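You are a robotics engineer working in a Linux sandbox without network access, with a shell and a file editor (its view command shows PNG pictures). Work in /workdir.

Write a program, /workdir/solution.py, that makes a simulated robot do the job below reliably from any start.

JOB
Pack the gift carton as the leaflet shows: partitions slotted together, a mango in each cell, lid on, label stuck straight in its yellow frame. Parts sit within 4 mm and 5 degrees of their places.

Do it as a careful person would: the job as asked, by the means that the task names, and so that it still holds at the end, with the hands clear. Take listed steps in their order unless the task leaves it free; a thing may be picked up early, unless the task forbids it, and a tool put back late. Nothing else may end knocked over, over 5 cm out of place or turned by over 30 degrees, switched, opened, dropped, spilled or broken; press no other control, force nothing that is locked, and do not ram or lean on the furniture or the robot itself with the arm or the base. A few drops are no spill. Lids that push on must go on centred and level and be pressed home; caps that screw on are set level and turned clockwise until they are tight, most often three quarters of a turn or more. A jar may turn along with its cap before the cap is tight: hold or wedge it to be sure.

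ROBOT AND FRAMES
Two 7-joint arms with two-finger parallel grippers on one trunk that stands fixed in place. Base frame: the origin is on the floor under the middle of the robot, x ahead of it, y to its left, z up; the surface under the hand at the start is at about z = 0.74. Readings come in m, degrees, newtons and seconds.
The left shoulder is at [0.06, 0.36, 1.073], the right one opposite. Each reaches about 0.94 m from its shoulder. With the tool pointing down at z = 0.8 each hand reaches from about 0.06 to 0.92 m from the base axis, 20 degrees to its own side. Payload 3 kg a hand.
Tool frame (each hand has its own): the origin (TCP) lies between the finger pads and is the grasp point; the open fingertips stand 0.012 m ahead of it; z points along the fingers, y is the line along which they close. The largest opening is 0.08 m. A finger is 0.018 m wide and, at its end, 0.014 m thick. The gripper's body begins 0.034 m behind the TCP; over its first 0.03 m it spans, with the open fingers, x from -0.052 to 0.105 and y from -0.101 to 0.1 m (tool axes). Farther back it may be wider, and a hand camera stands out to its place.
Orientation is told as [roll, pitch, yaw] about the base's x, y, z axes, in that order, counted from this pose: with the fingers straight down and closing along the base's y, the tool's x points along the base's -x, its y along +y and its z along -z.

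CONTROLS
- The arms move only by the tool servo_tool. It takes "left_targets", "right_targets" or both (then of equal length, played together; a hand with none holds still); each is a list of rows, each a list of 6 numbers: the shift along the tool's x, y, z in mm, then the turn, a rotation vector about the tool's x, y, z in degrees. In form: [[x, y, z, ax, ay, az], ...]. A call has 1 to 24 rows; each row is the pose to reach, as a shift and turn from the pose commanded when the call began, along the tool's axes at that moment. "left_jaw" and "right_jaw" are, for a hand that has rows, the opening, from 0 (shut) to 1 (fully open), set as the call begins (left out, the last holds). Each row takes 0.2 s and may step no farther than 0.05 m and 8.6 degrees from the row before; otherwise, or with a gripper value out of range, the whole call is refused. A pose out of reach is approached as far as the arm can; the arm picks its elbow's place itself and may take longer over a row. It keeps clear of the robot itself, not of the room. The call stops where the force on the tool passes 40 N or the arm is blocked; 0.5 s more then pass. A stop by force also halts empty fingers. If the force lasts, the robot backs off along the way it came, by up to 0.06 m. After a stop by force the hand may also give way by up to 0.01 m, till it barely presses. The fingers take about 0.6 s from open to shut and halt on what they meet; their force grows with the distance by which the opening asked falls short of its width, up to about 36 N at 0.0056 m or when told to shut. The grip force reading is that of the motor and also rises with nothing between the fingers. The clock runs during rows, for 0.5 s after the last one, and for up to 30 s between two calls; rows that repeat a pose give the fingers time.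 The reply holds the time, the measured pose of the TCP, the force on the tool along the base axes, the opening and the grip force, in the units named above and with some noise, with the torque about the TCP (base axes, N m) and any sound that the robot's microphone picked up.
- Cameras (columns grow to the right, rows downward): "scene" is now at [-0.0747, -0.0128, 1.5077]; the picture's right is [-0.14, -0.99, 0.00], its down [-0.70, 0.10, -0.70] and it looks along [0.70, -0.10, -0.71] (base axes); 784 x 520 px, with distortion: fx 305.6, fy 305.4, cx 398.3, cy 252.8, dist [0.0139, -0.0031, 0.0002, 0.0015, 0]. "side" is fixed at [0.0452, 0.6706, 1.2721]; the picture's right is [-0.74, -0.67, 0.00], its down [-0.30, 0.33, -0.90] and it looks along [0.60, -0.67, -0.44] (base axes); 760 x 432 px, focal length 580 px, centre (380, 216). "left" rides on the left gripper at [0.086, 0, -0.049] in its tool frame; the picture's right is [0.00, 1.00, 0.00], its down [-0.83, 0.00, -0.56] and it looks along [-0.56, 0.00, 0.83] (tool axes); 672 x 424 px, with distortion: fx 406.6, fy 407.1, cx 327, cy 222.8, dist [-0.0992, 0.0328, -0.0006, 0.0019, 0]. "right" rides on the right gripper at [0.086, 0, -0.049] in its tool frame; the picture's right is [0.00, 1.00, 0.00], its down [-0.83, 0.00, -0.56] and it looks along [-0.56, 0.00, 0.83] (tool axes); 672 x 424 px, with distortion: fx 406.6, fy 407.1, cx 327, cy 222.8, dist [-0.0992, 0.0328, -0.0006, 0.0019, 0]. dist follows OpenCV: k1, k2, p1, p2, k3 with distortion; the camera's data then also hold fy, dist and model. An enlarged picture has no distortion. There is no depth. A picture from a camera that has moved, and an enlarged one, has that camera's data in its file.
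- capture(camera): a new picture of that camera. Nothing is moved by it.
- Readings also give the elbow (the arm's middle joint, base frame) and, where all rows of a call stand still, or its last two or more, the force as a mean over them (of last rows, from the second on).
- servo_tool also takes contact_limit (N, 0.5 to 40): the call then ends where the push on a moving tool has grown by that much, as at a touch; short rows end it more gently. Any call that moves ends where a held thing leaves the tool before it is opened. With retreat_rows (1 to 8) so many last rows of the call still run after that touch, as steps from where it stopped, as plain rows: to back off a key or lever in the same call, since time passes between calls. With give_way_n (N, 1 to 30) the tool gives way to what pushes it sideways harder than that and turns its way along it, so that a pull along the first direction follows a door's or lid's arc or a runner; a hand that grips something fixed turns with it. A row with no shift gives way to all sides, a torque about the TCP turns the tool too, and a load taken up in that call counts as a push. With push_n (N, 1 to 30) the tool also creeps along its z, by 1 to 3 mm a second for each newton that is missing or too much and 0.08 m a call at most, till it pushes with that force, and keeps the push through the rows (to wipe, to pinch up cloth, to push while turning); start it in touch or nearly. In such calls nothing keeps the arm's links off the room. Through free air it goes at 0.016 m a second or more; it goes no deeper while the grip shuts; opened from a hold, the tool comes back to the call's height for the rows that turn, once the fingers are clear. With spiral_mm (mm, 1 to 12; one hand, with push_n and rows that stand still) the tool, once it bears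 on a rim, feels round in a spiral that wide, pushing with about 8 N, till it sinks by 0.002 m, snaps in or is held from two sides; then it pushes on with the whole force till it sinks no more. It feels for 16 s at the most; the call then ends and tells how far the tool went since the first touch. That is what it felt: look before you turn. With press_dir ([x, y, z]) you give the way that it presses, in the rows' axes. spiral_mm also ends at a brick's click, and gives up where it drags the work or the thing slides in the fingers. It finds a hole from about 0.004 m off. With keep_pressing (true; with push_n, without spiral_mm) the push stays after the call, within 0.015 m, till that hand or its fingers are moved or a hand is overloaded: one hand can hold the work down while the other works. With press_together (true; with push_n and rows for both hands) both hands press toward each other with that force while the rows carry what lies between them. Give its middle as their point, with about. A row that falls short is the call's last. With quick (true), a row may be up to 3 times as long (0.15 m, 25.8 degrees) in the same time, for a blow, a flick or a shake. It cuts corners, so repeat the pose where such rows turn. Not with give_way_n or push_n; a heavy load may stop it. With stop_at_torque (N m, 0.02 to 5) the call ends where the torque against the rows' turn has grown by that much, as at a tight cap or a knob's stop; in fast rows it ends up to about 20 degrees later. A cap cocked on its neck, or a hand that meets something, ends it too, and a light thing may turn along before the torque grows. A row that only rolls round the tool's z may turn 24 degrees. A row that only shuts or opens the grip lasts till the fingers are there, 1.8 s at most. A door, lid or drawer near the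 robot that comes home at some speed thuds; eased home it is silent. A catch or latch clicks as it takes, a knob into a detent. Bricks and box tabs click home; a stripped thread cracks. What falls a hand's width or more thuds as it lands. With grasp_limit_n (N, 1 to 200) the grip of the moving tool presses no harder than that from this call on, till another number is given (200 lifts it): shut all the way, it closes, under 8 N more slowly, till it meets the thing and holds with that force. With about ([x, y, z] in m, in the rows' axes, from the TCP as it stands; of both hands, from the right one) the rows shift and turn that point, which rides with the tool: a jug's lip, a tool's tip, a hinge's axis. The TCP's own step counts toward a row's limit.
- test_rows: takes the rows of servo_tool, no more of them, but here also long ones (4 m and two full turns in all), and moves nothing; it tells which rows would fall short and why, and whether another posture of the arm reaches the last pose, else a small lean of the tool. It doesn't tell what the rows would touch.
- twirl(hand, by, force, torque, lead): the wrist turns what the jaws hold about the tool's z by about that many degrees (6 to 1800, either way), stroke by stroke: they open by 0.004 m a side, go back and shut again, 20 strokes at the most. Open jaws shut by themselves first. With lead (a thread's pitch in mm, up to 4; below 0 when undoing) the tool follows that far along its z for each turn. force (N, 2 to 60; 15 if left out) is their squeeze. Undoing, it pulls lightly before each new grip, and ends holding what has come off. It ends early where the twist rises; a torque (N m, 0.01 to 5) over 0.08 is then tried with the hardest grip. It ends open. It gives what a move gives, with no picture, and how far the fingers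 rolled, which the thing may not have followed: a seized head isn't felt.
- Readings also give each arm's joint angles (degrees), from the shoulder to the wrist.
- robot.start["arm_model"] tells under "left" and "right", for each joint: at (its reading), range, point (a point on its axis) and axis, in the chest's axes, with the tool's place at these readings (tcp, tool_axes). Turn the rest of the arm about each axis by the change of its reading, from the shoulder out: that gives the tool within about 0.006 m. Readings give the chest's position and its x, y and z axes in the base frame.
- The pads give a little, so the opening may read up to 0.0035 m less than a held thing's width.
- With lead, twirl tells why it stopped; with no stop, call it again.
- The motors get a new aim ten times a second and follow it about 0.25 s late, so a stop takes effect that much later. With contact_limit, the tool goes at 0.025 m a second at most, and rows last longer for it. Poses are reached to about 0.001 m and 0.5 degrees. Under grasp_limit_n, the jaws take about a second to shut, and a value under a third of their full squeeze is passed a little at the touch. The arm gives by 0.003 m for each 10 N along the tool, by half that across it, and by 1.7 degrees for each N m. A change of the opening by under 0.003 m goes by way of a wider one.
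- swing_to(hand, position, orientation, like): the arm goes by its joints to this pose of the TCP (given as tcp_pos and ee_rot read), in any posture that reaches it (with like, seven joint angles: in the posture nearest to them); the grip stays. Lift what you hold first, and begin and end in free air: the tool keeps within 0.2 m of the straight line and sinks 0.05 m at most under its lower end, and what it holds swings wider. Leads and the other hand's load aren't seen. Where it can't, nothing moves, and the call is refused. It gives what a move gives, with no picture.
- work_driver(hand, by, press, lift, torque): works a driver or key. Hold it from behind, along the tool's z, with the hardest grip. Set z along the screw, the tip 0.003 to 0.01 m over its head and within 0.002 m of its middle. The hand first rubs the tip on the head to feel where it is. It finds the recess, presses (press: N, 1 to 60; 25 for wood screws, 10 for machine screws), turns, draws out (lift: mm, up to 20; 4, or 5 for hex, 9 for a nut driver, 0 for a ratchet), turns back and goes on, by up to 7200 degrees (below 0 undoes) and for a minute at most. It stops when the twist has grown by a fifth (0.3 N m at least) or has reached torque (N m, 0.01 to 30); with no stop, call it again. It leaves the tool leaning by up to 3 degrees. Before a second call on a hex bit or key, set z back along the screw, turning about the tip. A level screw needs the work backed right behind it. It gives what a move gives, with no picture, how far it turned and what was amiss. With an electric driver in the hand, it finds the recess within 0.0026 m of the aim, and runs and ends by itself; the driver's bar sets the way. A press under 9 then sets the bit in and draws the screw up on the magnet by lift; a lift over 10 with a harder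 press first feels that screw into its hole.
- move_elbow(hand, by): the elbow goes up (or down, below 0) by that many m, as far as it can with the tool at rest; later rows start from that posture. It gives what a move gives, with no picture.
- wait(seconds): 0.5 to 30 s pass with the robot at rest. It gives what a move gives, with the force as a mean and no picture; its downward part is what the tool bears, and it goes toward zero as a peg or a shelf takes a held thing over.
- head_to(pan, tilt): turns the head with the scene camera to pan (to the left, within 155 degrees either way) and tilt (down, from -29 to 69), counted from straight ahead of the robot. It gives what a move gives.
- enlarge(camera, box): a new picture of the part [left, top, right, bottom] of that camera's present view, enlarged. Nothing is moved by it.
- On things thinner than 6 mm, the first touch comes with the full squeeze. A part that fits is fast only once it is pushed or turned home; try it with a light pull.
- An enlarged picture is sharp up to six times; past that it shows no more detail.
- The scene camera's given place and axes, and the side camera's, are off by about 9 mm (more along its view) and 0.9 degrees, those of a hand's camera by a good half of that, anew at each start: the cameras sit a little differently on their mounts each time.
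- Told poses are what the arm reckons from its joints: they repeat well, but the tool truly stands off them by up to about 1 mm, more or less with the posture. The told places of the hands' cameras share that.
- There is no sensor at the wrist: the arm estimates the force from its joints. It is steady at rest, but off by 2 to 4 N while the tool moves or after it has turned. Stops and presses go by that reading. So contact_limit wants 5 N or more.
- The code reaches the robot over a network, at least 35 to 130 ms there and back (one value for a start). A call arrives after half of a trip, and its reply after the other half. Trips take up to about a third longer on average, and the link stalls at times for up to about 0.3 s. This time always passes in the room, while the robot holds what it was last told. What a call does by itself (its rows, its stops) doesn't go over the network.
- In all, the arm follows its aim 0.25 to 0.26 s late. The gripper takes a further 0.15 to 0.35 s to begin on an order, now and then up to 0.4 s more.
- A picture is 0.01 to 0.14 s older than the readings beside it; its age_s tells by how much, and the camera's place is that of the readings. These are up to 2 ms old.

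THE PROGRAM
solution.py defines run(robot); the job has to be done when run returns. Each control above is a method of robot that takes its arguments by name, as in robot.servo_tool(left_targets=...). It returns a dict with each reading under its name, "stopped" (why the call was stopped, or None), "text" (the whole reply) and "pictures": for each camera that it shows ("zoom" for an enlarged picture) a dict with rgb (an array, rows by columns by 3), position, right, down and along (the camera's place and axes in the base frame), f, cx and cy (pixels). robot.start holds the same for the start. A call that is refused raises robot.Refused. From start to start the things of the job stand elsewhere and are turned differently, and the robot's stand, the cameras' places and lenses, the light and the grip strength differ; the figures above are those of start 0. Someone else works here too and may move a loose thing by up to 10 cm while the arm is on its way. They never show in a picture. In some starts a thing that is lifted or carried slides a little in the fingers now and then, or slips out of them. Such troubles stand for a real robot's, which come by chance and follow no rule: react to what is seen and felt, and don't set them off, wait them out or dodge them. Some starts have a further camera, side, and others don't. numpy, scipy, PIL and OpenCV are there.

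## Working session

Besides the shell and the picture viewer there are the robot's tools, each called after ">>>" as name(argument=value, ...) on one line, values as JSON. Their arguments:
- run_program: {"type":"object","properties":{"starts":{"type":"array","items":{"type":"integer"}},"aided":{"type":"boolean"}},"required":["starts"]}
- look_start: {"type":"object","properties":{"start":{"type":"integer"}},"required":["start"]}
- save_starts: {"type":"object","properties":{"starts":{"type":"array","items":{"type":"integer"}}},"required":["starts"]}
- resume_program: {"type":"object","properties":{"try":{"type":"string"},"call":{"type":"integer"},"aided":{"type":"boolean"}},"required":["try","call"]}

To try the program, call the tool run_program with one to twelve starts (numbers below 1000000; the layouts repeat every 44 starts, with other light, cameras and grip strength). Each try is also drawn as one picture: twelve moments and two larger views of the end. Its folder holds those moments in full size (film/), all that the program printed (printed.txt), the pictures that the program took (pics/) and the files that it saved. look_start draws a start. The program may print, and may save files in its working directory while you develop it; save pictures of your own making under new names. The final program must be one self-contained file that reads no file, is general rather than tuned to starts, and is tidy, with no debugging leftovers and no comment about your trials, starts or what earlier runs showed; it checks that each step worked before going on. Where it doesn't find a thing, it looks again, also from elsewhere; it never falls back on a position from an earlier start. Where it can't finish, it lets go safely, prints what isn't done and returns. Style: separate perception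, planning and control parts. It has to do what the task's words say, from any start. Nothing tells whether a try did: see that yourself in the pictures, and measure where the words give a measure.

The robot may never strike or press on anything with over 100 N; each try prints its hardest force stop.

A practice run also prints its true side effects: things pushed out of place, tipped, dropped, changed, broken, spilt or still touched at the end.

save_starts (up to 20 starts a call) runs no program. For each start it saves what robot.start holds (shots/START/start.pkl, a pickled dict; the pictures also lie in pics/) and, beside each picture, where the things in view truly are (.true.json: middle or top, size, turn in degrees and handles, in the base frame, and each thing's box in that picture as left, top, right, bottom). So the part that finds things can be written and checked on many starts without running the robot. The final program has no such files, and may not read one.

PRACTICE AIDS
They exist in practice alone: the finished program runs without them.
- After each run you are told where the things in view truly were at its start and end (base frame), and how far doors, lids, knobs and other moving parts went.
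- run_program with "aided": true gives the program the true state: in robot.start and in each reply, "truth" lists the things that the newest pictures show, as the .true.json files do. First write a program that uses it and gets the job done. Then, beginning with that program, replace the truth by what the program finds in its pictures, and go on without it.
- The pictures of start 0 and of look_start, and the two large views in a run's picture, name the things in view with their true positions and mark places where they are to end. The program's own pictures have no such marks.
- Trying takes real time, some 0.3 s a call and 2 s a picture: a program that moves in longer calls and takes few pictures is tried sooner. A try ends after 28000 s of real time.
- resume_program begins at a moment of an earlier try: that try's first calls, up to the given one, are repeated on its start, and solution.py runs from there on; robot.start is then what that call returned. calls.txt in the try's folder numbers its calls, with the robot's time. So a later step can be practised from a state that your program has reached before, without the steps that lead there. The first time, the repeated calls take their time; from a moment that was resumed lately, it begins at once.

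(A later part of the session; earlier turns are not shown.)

```bash
cd /workdir; ls; ls src dev; cmp solution.py dev/solution_075.py && echo same; wc -l src/*.py solution.py
```

```text
build.sh
dev
last.sh
mont.py
pics
runs
shots
solution.py
src
start0
dev:
ana.py
base.py
cells.pkl
clean.py
data.py
e1.py
e10.py
e11.py
e12.py
e2.py
e3.py
e4.py
e5.py
e6.py
e7.py
e8.py
e9.py
ed.py
lab_states.pkl
lib.py
log.py
lt.py
mk.sh
mkres.py
mounts.pkl
mv.py
r_arc.py
r_back.py
r_cen.py
r_cyc.py
r_drag.py
r_lab2.py
r_label.py
r_lay.py
r_n1.py
r_n2.py
r_n3.py
r_pick.py
r_prs.py
r_rel.py
r_rel2.py
r_thru.py
r_thru2.py
r_v.py
rc.py
rm.py
rs.py
rs2.py
sl.py
solution_075.py
src_033
src_041b
src_057b
src_070
src_075
t1.py
t10.py
t11.py
t12.py
t13.py
t14.py
t15.py
t16.py
t17.py
t18.py
t19.py
t2.py
t20.py
t21.py
t22.py
t23.py
t3.py
t30.py
t31.py
t32.py
t33.py
t34.py
t35.py
t36.py
t37.py
t38.py
t39.py
t4.py
t40.py
t41.py
t42.py
t43.py
t5.py
t50.py
t51.py
t52.py
t6.py
t7.py
t8.py
t9.py
v_label.py
vis.py
x_all.py
x_drop.py
x_lab.py
x_label.py
x_mango.py
x_part.py
x_roll.py
x_square.py

src:
a_head.py
b_vision.py
c_mango.py
d_partition.py
d_stray.py
e_lid.py
g_plan.py
h_control.py
same
   131 src/a_head.py
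   255 src/b_vision.py
   160 src/c_mango.py
    90 src/d_partition.py
   161 src/d_stray.py
    93 src/e_lid.py
   474 src/g_plan.py
   696 src/h_control.py
  2060 solution.py
  4120 total
```

```bash
cd /workdir; cat src/h_control.py
```

```text
# ======================================================================================
# Control
# ======================================================================================

class Trouble(Exception):
    """Something did not go as planned; the step may be tried again."""


def require(condition, trouble):
    if not condition:
        raise Trouble(trouble)
    return condition


class Hand:
    """One arm with its gripper and camera."""

    def __init__(self, robot, side):
        self.robot, self.side = robot, side
        self.mount = np.zeros(6)
        self.taken_at = None        # tool pose at which the thing in the fingers was gripped
        self.least_width = 0.0
        self.read(robot.start)

    def read(self, reply):
        angles = Rotation.from_euler("xyz", reply[self.side + "_ee_rot"], degrees=True)
        self.tool = Pose(np.array(reply[self.side + "_tcp_pos"], float), angles.as_matrix() @ POINTING_DOWN)
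        self.width = reply[self.side + "_gripper_width"]

    def servo(self, poses, opening=None, **limits):
        """One call of the servo; returns why it was stopped, if it was."""
        changes = [self.tool.inverse().then(pose) for pose in poses]
        limits[self.side + "_targets"] = [
            [*(change.at * 1000).tolist(), *Rotation.from_matrix(change.axes).as_rotvec(degrees=True).tolist()]
            for change in changes]
        if opening is not None:
            limits[self.side + "_jaw"] = min(1.0, opening / FULL_OPENING)
        reply = self.robot.servo_tool(**limits)
        self.read(reply)
        if self.taken_at is not None and (self.width < self.least_width or "left the tool" in str(reply["stopped"])):
            self.release(0.012)
            raise Trouble("it slipped out of the fingers")
        return reply["stopped"]

    def follow(self, poses, opening=None, **limits):
        """Runs through the poses; returns why it was stopped, if it was."""
        poses = [*poses, poses[-1]]
        while poses:
            count = len(poses) if len(poses) <= 22 else 20
            stopped = self.servo(poses[:count], opening, **limits)
            if stopped:
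                return stopped
            poses = poses[count:]
        return None

    def trace(self, poses, opening=None):
        stopped = self.follow(poses, opening)
        require(not stopped, f"the {self.side} arm was stopped: {stopped}")

    def step_through(self, steps):
        """Takes up each (opening, tool pose) in turn."""
        for opening, pose in steps:
            self.trace([pose] * 2, opening)

    def go(self, goal, step=0.04, opening=None):
        self.trace(straight_path(self.side, self.tool, goal, step), opening)

    def settle(self, goal):
        """Goes to the goal and takes out what is left of the error."""
        self.go(goal, 0.02)
        self.go(goal)
        require(np.linalg.norm(self.tool.at - goal.at) < 0.003, f"the {self.side} arm fell short")

    def rise(self, z=TRAVEL_Z, step=0.04):
        if self.tool.at[2] < z - 0.005:
            self.go(lifted(self.tool, z), step)

    def travel(self, goal, opening=None, height=TRAVEL_Z):
        """Goes to the goal, over the top of the work."""
        if apart(self.tool.at, goal.at) > 0.02:
            self.rise(height)
        if goal.at[2] < height:
            self.go(lifted(goal, height), opening=opening)
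        self.go(goal, opening=opening)

    def feel(self, goal, force):
        """Goes slowly toward the goal until it touches something; returns the distance left."""
        self.follow(straight_path(self.side, self.tool, goal, 0.005), contact_limit=force)
        return np.linalg.norm(self.tool.at - goal.at)

    def take(self, grip, force, widths):
        """Comes down on the grip from just above and shuts the fingers on a thing of such a width."""
        self.go(grip.shifted(UP * 0.045))
        require(self.feel(grip, 8) < 0.003, "the fingers met something on their way down")
        self.go(grip)
        self.shut(force, widths)

    def shut(self, force, widths):
        self.servo([self.tool], 0.0, grasp_limit_n=force)
        require(widths[0] < self.width < widths[1], "the fingers did not close on it")
        self.taken_at, self.least_width = self.tool, widths[0]

    def release(self, by):
        self.taken_at = None
        self.servo([self.tool], self.width + by)

    def loosen(self, opening):
        """Opens shut fingers a little with the arm at rest, and waits till they have answered."""
        self.taken_at = None
        for more in (0.0, 0.001, 0.002):
            if self.width < opening / 2:
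                self.servo([self.tool], opening + more)

    def lower(self, place, force=6):
        """Lowers what it holds until it rests, about at this tool pose."""
        self.travel(place.shifted(UP * 0.05))
        self.feel(place.shifted(-UP * 0.012), force)

    def set_down(self, place):
        self.lower(place)
        self.release(0.016)
        self.rise()

    def view(self):
        return View(self.robot.capture(camera=self.side)["pictures"][self.side], self.mount)

    def look(self, target, yaw=0.0, distance=0.33):
        self.travel(viewpoint(self.side, target, yaw, distance))
        return self.view()

    def park(self):
        if np.linalg.norm(self.tool.at - parking(self.side).at) > 0.02:
            self.travel(parking(self.side))
            # Move by move, the elbow wanders and the shoulder winds up; this undoes both.
            self.read(self.robot.swing_to(hand=self.side, position=parking(self.side).at.tolist(),
                                          orientation=[0, 0, 0], like=EASY_POSTURE))


class Packer:
    """The job, step by step. A step that is tried again first looks how far it got."""

    def __init__(self, robot):
        self.robot = robot
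        self.hands = {side: Hand(robot, side) for side in SHOULDERS}
        self.carton = None
        self.bench = None           # where the carton stood at first; the other things are looked for round there
        self.lid = None
        self.rack = None            # where the first partition stood, x toward the robot
        self.stand = None           # where the label lay at first
        self.mangoes = []           # seen, but not packed yet
        self.astray = []            # cells whose mangoes could not be centred
        self.setbacks = 0           # in the present step

    def run(self):
        steps = [
            ("finding the carton", self.get_bearings, 3),
            ("the two-slot partition", lambda: self.fit_partition(None), 9),
            ("the far cross partition", lambda: self.fit_partition(SLOT_OFFSET), 9),
            ("the near cross partition", lambda: self.fit_partition(-SLOT_OFFSET), 9),
            ("a mango in each cell", self.pack_mangoes, 12),
            ("centring the mangoes", self.centre_mangoes, 5),
            ("the lid", self.close_lid, 6),
            ("the label", self.stick_label, 4),
        ]
        while steps and self.persist(*steps[0]):
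            steps.pop(0)
        self.clear_hands()
        undone = [f"centring the mango in cell {cell}" for cell in self.astray] + [name for name, _, _ in steps]
        print("Not done: " + ", ".join(undone) if undone else "The carton is packed.")

    def attempt(self, name, action):
        try:
            action()
            return True
        except (Trouble, self.robot.Refused) as trouble:
            print(f"{name}: {trouble}")
            return False

    def persist(self, name, step, tries):
        for self.setbacks in range(tries):
            if self.attempt(name, step):
                return True
            self.mangoes = []
            for hand in self.hands.values():
                self.let_go(hand)
            self.clear_hands()
        return False

    def let_go(self, hand):
        """Puts what the hand holds back where it came from and lifts the hand clear."""
        if hand.taken_at is not None:
            self.attempt("putting it back", lambda: hand.set_down(hand.taken_at))
        if hand.tool.at[2] < TRAVEL_Z - 0.02 or hand.taken_at is not None:
            self.attempt("letting go", lambda: hand.release(0.012))
            self.attempt("lifting the hand", hand.rise)

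    def clear_hands(self):
        for hand in self.hands.values():
            self.attempt("clearing the hands", hand.park)

    @property
    def sidestep(self):
        """After a setback, close looks are taken from a little aside, out of a glare or a shadow."""
        return (0.0, 0.04, -0.04)[self.setbacks % 3]

    def use(self, side):
        """The hand of that side, once the other is out of its way."""
        for hand in self.hands.values():
            if hand.side != side:
                hand.park()
        return self.hands[side]

    def search(self, name, find, near, distance=0.38):
        """What find(view, spot) first finds, looking at near and then all over the table."""
        for spot in search_spots(near):
            found = find(self.use(nearer_side(spot + Y * 0.05)).look(spot, 0, distance), spot)
            if found:
                return found
        raise Trouble(f"{name} is nowhere to be seen")

    # ---- the carton ----

    def get_bearings(self):
        """Finds the carton and, on its rim, how each camera sits on its hand."""
        self.carton = self.search("the carton", lambda view, spot: find_carton(view, spot, 0.2, calibrated=False),
                                  np.array([0.63, 0.0, RIM_Z]), 0.42)
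        for side in ("right", "left"):
            hand, views = self.use(side), []
            hand.mount = np.zeros(6)
            for yaw, aside, distance in CALIBRATION_LOOKS:
                view = hand.look(self.carton.at + Y * aside, yaw * OUTWARD[side], distance)
                views.append((view, find_carton(view, self.carton.at, 0.05, calibrated=False)))
            views = [(view, carton) for view, carton in views if carton]
            require(len(views) >= 4, "the carton's rim does not show well")
            hand.mount, self.carton = require(calibrate_mount(views), "the views of the carton disagree")
        self.bench = self.carton

    def look_at_carton(self, hand, yaw=None):
        """Brings the carton's pose up to date and returns the view that showed it."""
        yaw = -90 * OUTWARD[hand.side] if yaw is None else yaw
        for distance, aside in ((0.33, 0), (0.42, 0), (0.42, -40 * np.sign(yaw or 1))):
            view = hand.look(self.carton.at, self.carton.yaw + yaw + aside, distance)
            carton = recheck_carton(view, self.carton)
            if carton:
                moved, self.carton = apart(carton.at, self.carton.at), carton
                if moved < 0.02:
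                    return view
        if hand.taken_at is None:
            self.carton = self.search("the carton", find_carton, self.carton.at, 0.45)
        raise Trouble("the carton does not show where it was")

    def carry_over_carton(self, hand, goal, height=TRAVEL_Z):
        """Brings the load near the tool pose goal() and sees that the carton has not moved; returns the view."""
        hand.travel(lifted(goal().nudged([20, 0, 0, 0, 0, 0]), max(height, 0.89)), height=height)
        view = hand.view()
        if not carton_stays(view, self.carton):
            self.look_at_carton(hand, yaw_and_lean(hand.side, hand.tool)[0] - self.carton.yaw)
            hand.travel(lifted(goal(), height), height=height)
            view = hand.view()
        return view

    # ---- the partitions ----

    def fit_partition(self, offset):
        """Slots in the two-slot partition (offset None) or the cross one at that offset."""
        length = partition_length(offset)
        hand, held = self.use(sides_for_seat(self.carton, offset)[0]), None
        if self.setbacks:
            if self.partition_is_in(hand, offset, length):
                return
            hand, held = self.take_fallen_partition(offset, length) or (self.use(hand.side), None)
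        held = held or self.take_partition(hand, length)
        for attempt in range(5):
            if self.slot_in(hand, held, offset, length, wary=attempt < 3):
                hand.release(0.012)
                require(self.partition_is_in(hand, offset, length), "it does not stand in its place")
                return
            hand.rise(step=0.015)
            held = self.square_partition(hand, length)
        raise Trouble("it does not go down")

    def look_at_rack(self, hand, aside=np.zeros(3)):
        """The view, and (pose, length) of each partition that stands in the rack, from the carton outward."""
        spot = self.bench.point([0, 0.2, -0.02]) + aside
        view = hand.look(spot)
        found = [(pose, length) for pose, length in find_partitions(view, spot, 0.09, self.bench.yaw)
                 if not beside_carton(self.carton, view.on_level(pose.at, BOARD_Z), 0.01)]
        return view, sorted(found, key=lambda partition: apart(partition[0].at, self.carton.at))

    def take_partition(self, hand, length):
        """Grips a partition of that length in the rack; returns its pose in the hand."""
        for aside in (np.zeros(3), 0.06 * Y, -0.06 * X):
            for rough in [pose for pose, its_length in self.look_at_rack(hand, aside)[1] if its_length == length]:
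                hand.travel(partition_grip(rough, length).nudged([15, 0, -60, 0, 0, 0]), opening=0.018)
                partition = refine_partition(hand.view(), rough, length)
                if partition:
                    self.rack = self.rack or partition
                    hand.take(partition_grip(partition, length), 200, PARTITION_WIDTHS)
                    return between_fingers(hand.tool, partition)
        raise Trouble("no such partition stands in the rack")

    def survey(self, offset, length, spot):
        """A fallen partition near the spot, if one is missing from the rack, and the obstacles round it."""
        hand, done = self.use("left"), SEATS.index(offset)
        rack_view, standing = self.look_at_rack(hand)
        # Every other time, those that seem to stand are doubted too: one may sit on top of a peg.
        sure = [card for card in standing if self.setbacks % 2 or card[1] != length]
        if sum(card[1] == length for card in sure) >= sum(partition_length(seat) == length for seat in SEATS[done:]):
            return None, None
        views = [hand.look(spot + Y * aside, yaw + 10 * (self.setbacks % 3 - 1), 0.36)
                 for yaw, aside in ((40, 0.03), (0, -0.07), (-90, 0), (-160, 0))]
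        self.carton = recheck_carton(views[1], self.carton) or self.carton
        fallen = find_fallen_partition(views, length, standing_walls(self.carton, SEATS[:done], sure))
        if fallen and fallen.tilt < 12:
            standing = [card for card in standing if abs(fallen.local(card[0].at)[1]) > 0.012]
        mangoes = [mango for view in (rack_view, *views[2:]) for mango in find_mangoes(view, spot, 0.33)]
        walls = standing_walls(self.carton, SEATS[:done], standing)
< truncated lines 320-415 >
...offset, length):
        view = self.look_at_carton(hand, -45 * OUTWARD[hand.side])
        return stands_at(view, partition_seat(self.carton, offset, hand.side), length)

    # ---- the mangoes ----

    def pack_mangoes(self):
        hand = self.use("left")
        for _ in range(3 * len(CELLS)):
            view = self.look_at_carton(hand)
            empty = [cell for cell in CELLS if not holds_mango(view, cell_pose(self.carton, cell))]
            astride = covers_walls(view, wall_tops(self.carton))
            if astride is not None and self.setbacks < 6:     # later on, the sighting is doubted
                self.mangoes = find_mangoes(view, astride, 0.05, RIM_Z + 0.015) + self.mangoes
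            if not empty:
                return
            hand = self.pack_mango(empty)
        raise Trouble("cells stay empty")

    def loose_mangoes(self, view, spot, radius=0.22):
        return [mango for mango in find_mangoes(view, spot, radius) if not beside_carton(self.carton, mango.at, 0.01)]

    def pack_mango(self, empty):
        """Brings one more mango into a cell; returns the hand that did it."""
        def release():
            return leaned_over_walls(side, mango_release(side, self.carton, cell, ahead))

        self.mangoes = self.mangoes or self.search("a mango", self.loose_mangoes, self.bench.point([0, 0.33, -0.04]))
        cell = min(empty, key=lambda cell: side_for_cell(self.carton, cell) == "left")
        side = side_for_cell(self.carton, cell)
        self.mangoes.sort(key=lambda mango: (mango.at[2] < RIM_Z, apart(mango.at, SHOULDERS[side])))
        mango = self.mangoes.pop(self.setbacks // 2 % len(self.mangoes))
        if stretch(side, tool_at(mango.at + UP * MANGO_GRIP_RISE)) > REACH + 0.005:
            mango = self.lay_mango_aside(mango)
        mango = self.approach_mango(self.use(side), mango)
        if not stem_ahead(side, mango, self.carton) and self.setbacks < 4:
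            mango = self.lay_mango_aside(mango)
            mango = self.approach_mango(self.use(side), mango)
        hand, ahead = self.use(side), stem_ahead(side, mango, self.carton)
        self.lift_mango(hand, mango)
        self.carry_over_carton(hand, release, MANGO_CARRY_Z)
        hand.go(release().shifted(UP * 0.04))
        require(hand.feel(release(), 8) < 0.003, "the mango met something over its cell")
        hand.go(release())
        hand.release(0.008)
        return hand

    def centre_mangoes(self):
        self.astray = [cell for side in ("right", "left") for cell in self.centre_row(side)]

    def centre_row(self, side):
        """Looks over the cells on that side and moves mangoes to their places; returns the cells where that failed."""
        beyond = {cell: np.zeros(3) for cell in CELLS if cell[1] * OUTWARD[side] > 0}
        for rounds_left in reversed(range(10)):
            view = self.look_at_carton(self.use(side))
            misses = {cell: locate_packed_mango(view, cell_pose(self.carton, cell)) for cell in beyond}
            beyond = {cell: overshoot(miss, beyond[cell]) for cell, miss in misses.items() if lies_astray(miss)}
            if not beyond or not rounds_left:
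                return list(beyond)
            for cell in beyond:
                self.nudge_mango(cell, misses[cell], beyond[cell])

    def nudge_mango(self, cell, miss, beyond):
        hand = self.use(side_for_cell(self.carton, cell))
        opening, (first, *rest) = mango_nudge(hand.side, cell_pose(self.carton, cell), miss, beyond)
        hand.travel(first.shifted(UP * 0.04), opening=opening)
        hand.feel(first.shifted(-UP * 0.008), 6)
        hand.follow([pose.shifted(UP * (hand.tool.at[2] - first.at[2])) for pose in rest], push_n=6)
        hand.follow([hand.tool.shifted(UP * 0.012)])      # the gripper may report this as a lost hold
        hand.rise()

    def lay_mango_aside(self, rough):
        """Lays a mango where either hand can take it the right way round; returns the pose of the one lying there."""
        hand = self.use(nearer_side(rough.at))
        spots = handover_spots(self.carton)
        view = hand.look(spots[0].at + Y * 0.04, -90 * OUTWARD[hand.side])
        spot = next((spot for spot in spots if is_bare(view, spot, (0.045, 0.06))), None)
        if not spot:
            return require(self.loose_mangoes(view, spots[0].at, 0.14), "there is no room to lay it down")[0]
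        mango = self.approach_mango(hand, rough)
        self.lift_mango(hand, mango)
        yaw = spot.yaw + (-90 if stem_ahead(hand.side, mango, self.carton) else 45) * OUTWARD[hand.side]
        hand.set_down(tool_at(spot.at + UP * (MANGO_RISE + MANGO_GRIP_RISE), yaw))
        return Pose.level(spot.at + UP * MANGO_RISE, yaw)

    def approach_mango(self, hand, rough):
        """Brings the open hand over a mango, rolled clear of the carton if need be; returns the mango's pose."""
        for _ in range(4):
            mango = self.measure_mango(hand, rough)
            require(not lies_in_cell(mango, self.carton), "that mango is packed already")
            grip = mango_grip(hand.side, mango, self.carton)
            if not against_carton(grip, self.carton):
                return mango
            way = way_off_carton(mango, self.carton)
            self.shove(hand, *mango_roll(hand.side, mango.at, yaw_and_lean(hand.side, grip)[0], way), 0.002)
            rough = mango.shifted(way)
        raise Trouble("the mango stays against the carton")

    def lift_mango(self, hand, mango):
        hand.take(mango_grip(hand.side, mango, self.carton), 10, (0.04, 0.064))
        hand.rise(MANGO_CARRY_Z, 0.02)

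    def measure_mango(self, hand, rough):
        """Its pose, from two close views; the hand ends over it, ready to grip."""
        def outline_from(rough, yaw, back):
            tool = tool_at(rough.at, yaw).then(Pose.level(back + Y * self.sidestep))
            hand.travel(leaned(hand.side, tool, rough.at), opening=MANGO_OPENING)
            view = hand.view()
            near = min(find_mangoes(view, rough.at, 0.05, rough.at[2]), default=None,
                       key=lambda mango: apart(mango.at, rough.at))
            return view, require(near and outline_mango(view, near), "the mango is not where it was")

        first_view, first = outline_from(rough, facing_yaw(hand.side, rough), (0.02, 0.07, -0.19))
        yaw, _ = yaw_and_lean(hand.side, mango_grip(hand.side, first, self.carton))
        second_view, second = outline_from(first, yaw, (0.008, 0, -0.17))
        return require(place_mango([first_view, second_view], [first, second]), "the mango has moved")

    # ---- the lid ----

    def close_lid(self):
        def lid_at_any_height(view, spot):
            lids = (find_lid(view, spot, 0.22, z) for z in (BOARD_Z + LID_DEPTH, CLOSED_Z, RIM_Z + LID_DEPTH))
            return next(filter(None, lids), None)

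        lid = self.search("the lid", lid_at_any_height, self.bench.point([-0.05, -0.33, -0.03]))
        hand = self.use("right" if lid.at[1] < self.carton.at[1] + 0.2 else "left")
        on_carton = beside_carton(self.carton, lid.at, 0.05)
        if on_carton and self.lid_is_home(hand):
            return
        if on_carton or lid_needs_two_turns(hand.side, lid, lid_seat(self.carton)):
            rest = lid_rest(self.carton)
            hand.set_down(rest.then(self.take_lid(hand, lid, rest).inverse()))
            lid = rest
        self.look_at_carton(hand)
        seat = lid_seat(self.carton)
        held = self.take_lid(hand, lid, seat)
        before = locate_held_lid(hand.view(), hand.tool.then(held))
        before = before and hand.tool.inverse().then(before)
        hand.rise(LID_CARRY_Z, 0.02)
        hand.travel(lid_entry(seat)[0].then(held.inverse()).shifted(UP * 0.02), height=LID_CARRY_Z)
        now = before and locate_held_lid(hand.view(), hand.tool.then(before))
        if now:
            slide = hand.tool.then(before).inverse().then(now)
            if np.linalg.norm(slide.at) > 0.004 or slide.tilt > 2:
                held = held.then(slide)
        entry = [pose.then(held.inverse()) for pose in lid_entry(seat)]
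        hand.settle(entry[0])
        require(not hand.follow(entry[1:], contact_limit=15), "it caught on the rim")
        require(hand.feel(seat.nudged([-0.6, 0.6, -6, 0, 0, 0]).then(held.inverse()), 10) < 0.011, "it did not go down")
        hand.release(0.025)
        require(self.lid_is_home(hand), "it is not home")

    def take_lid(self, hand, lid, goal):
        """Grips the handle so that the lid can be brought to the goal; returns its pose in the hand."""
        for _ in range(3):
            over = lid_grip(hand.side, lid, goal).nudged([10 + 500 * self.sidestep, 0, -100, 0, 0, 0])
            hand.travel(over, opening=0.04)
            view, last = hand.view(), lid
            lid = refine_lid(view, last) or find_lid(view, last.at, 0.15, last.at[2])
            require(lid, "the lid is not where it was")
            if apart(lid.at, last.at) < 0.01:
                break
        grip = lid_grip(hand.side, lid, goal)
        hand.take(grip, 200, (0.008, 0.02))
        held = grip.inverse().then(lid)
        return held.shifted(grip.local(hand.tool.at) * [-1, 0, -1])

    def lid_is_home(self, hand):
        seat = lid_seat(self.carton)
        view = hand.look(seat.point([FRAME_OFFSET, self.sidestep, 0]), seat.yaw, 0.2)
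        lid = self.lid = refine_lid(view, seat) or find_lid(view, seat.at, 0.15, CLOSED_Z)
        return lid and abs(lid.at[2] - CLOSED_Z) < 0.004 and lid.tilt < 1.5 and abs(wrap(lid.yaw - seat.yaw)) < 45

    # ---- the label ----

    def stick_label(self):
        hand = self.use("right")
        place, label = self.look_at_frame(hand)
        if not label:
            self.lay_label(hand, self.take_label(hand))
            place, label = self.look_at_frame(hand)
            require(label, "it does not lie on the lid")
        presses = label_presses(label)
        hand.travel(presses[0].shifted(UP * 0.02), opening=0.0)
        for press in presses:
            hand.go(press.shifted(UP * 0.008))
            hand.feel(press.shifted(-UP * 0.004), 6)
            hand.go(press.shifted(UP * 0.008))
        place, label = self.look_at_frame(hand)
        off = place.inverse().then(require(label, "it does not lie on the lid"))
        print(f"The label is {1000 * apart(off.at, np.zeros(3)):.1f} mm and {abs(off.yaw):.1f} degrees off its place.")
        require(apart(off.at, np.zeros(3)) < 0.004 and abs(off.yaw) < 5, "it is not straight in its frame")

    def look_at_frame(self, hand):
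        """The label's place on the lid, and the label if it lies there."""
        view = hand.look(self.lid.point([FRAME_OFFSET, self.sidestep, 0]), self.lid.yaw, 0.2)
        self.lid = require(follow_closed_lid(view, self.lid), "the frame does not show")
        place = self.lid.then(Pose.level(FRAME_OFFSET * X))
        return place, find_label(view, place.at, 0.04, CLOSED_Z + 0.0005, LABEL)

    def look_at_stand(self, hand, near):
        """The label, if it lies on its stand there."""
        view = hand.look(near.point(Y * self.sidestep / 2), near.yaw, 0.2)
        return find_label(view, near.at, 0.06, LABEL_Z, LABEL_CLEAR_OF_STAND)

    def take_label(self, hand):
        """Lifts an end of the label, pinches it and peels the label off; returns the pinch."""
        near = self.stand or self.search(
            "the label", lambda view, spot: find_label(view, spot, 0.15, LABEL_Z, LABEL_CLEAR_OF_STAND),
            self.bench.point([0.12, -0.3, 0]), 0.3)
        label = require(self.look_at_stand(self.use(hand.side), near), "the label is not on its stand")
        self.stand = self.stand or label
        pinch = plan_pinch(hand.side, label, self.stand.local(label.at)[1])
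        ready, pick = label_grip(label, pinch, 0.025), label_pick(label, pinch)
        hand.go(ready.shifted(UP * 0.04), opening=LABEL_OPENING)
        hand.go(ready)
        hand.settle(pick[0][1])
        hand.step_through(pick[1:])
        hand.shut(200, LABEL_WIDTHS)
        hand.go(hand.tool.shifted(label.axes @ [0, -0.02 * pinch.end, 0.05]), 0.005)
        hand.rise()
        seen = self.show_label(hand, pinch)
        if not seen and self.look_at_stand(hand, self.stand):
            hand.release(0.012)
            raise Trouble("it stayed on its stand")
        return seen or pinch

    def show_label(self, hand, pinch):
        """Shows the held label to the other hand's camera; returns the pinch as seen, or None."""
        other = self.hands["left"]
        hand.go(label_showing(self.lid))
        view = other.look(hand.tool.point(UP * 0.035), -90, 0.3)
        other.park()
        return locate_held_label(view, hand.tool, pinch)

    def lay_label(self, hand, pinch):
        """Rolls the label on; once it stays in line between loosened fingers, tacks it down and lets go."""
        place, _ = self.look_at_frame(hand)
        path = label_roll_on(place, pinch)
        hand.go(path[0].shifted(UP * 0.08))
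        hand.settle(path[0].shifted(UP * 0.008))
        hand.trace([path[0].shifted(UP * 0.003), path[0], *path])
        for attempt in range(4):
            if attempt:
                hand.shut(200, LABEL_WIDTHS)
            place = self.steer_label(hand, place, pinch)
            pinch = self.press_fold(hand, place, pinch)
            hand.loosen(LABEL_PLAY)
            if lies_within(self.label_miss(hand, pinch), 0.002 + 0.0004 * attempt):
                break
        sinking, parting = label_release(place, pinch, hand.tool)
        hand.step_through(sinking)
        hand.feel(hand.tool.shifted(-UP * 0.007), 8)
        hand.step_through(parting)
        hand.go(hand.tool.shifted(UP * 0.03), 0.005)

    def label_miss(self, hand, pinch):
        """How the landed label lies off its place. The lid is kept track of, as the glue may drag it along."""
        lid, miss = locate_landed_label(hand.view(), self.lid.mirrored(pinch.end))
        self.lid = lid.mirrored(pinch.end)
        return miss

    def steer_label(self, hand, place, pinch):
        """Slides the pinched label into line; returns the place that the hand has come to aim at."""
        for tolerance in np.linspace(0.0012, 0.0024, 6):
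            miss = self.label_miss(hand, pinch)
            if not miss or lies_within(miss, tolerance):
                break
            place = steered(place, miss, pinch)
            hand.trace(label_roll_on(place, pinch)[-1:])
        return place

    def press_fold(self, hand, place, pinch):
        """Pushes the label's fold onto the lid, so that the glue takes; returns the pinch as that shows it."""
        held = label_roll_on(place, pinch)[-1]
        hand.feel(held.shifted(-UP * 0.016), 6)
        hand.trace([hand.tool.shifted(-UP * depth) for depth in (0.003, 0.006, 0.006, 0.006, 0.0)])
        return pinch._replace(free=pinch.free + min(0.0, hand.tool.at[2] - held.at[2] + 0.004))


def run(robot):
    Packer(robot).run()
```

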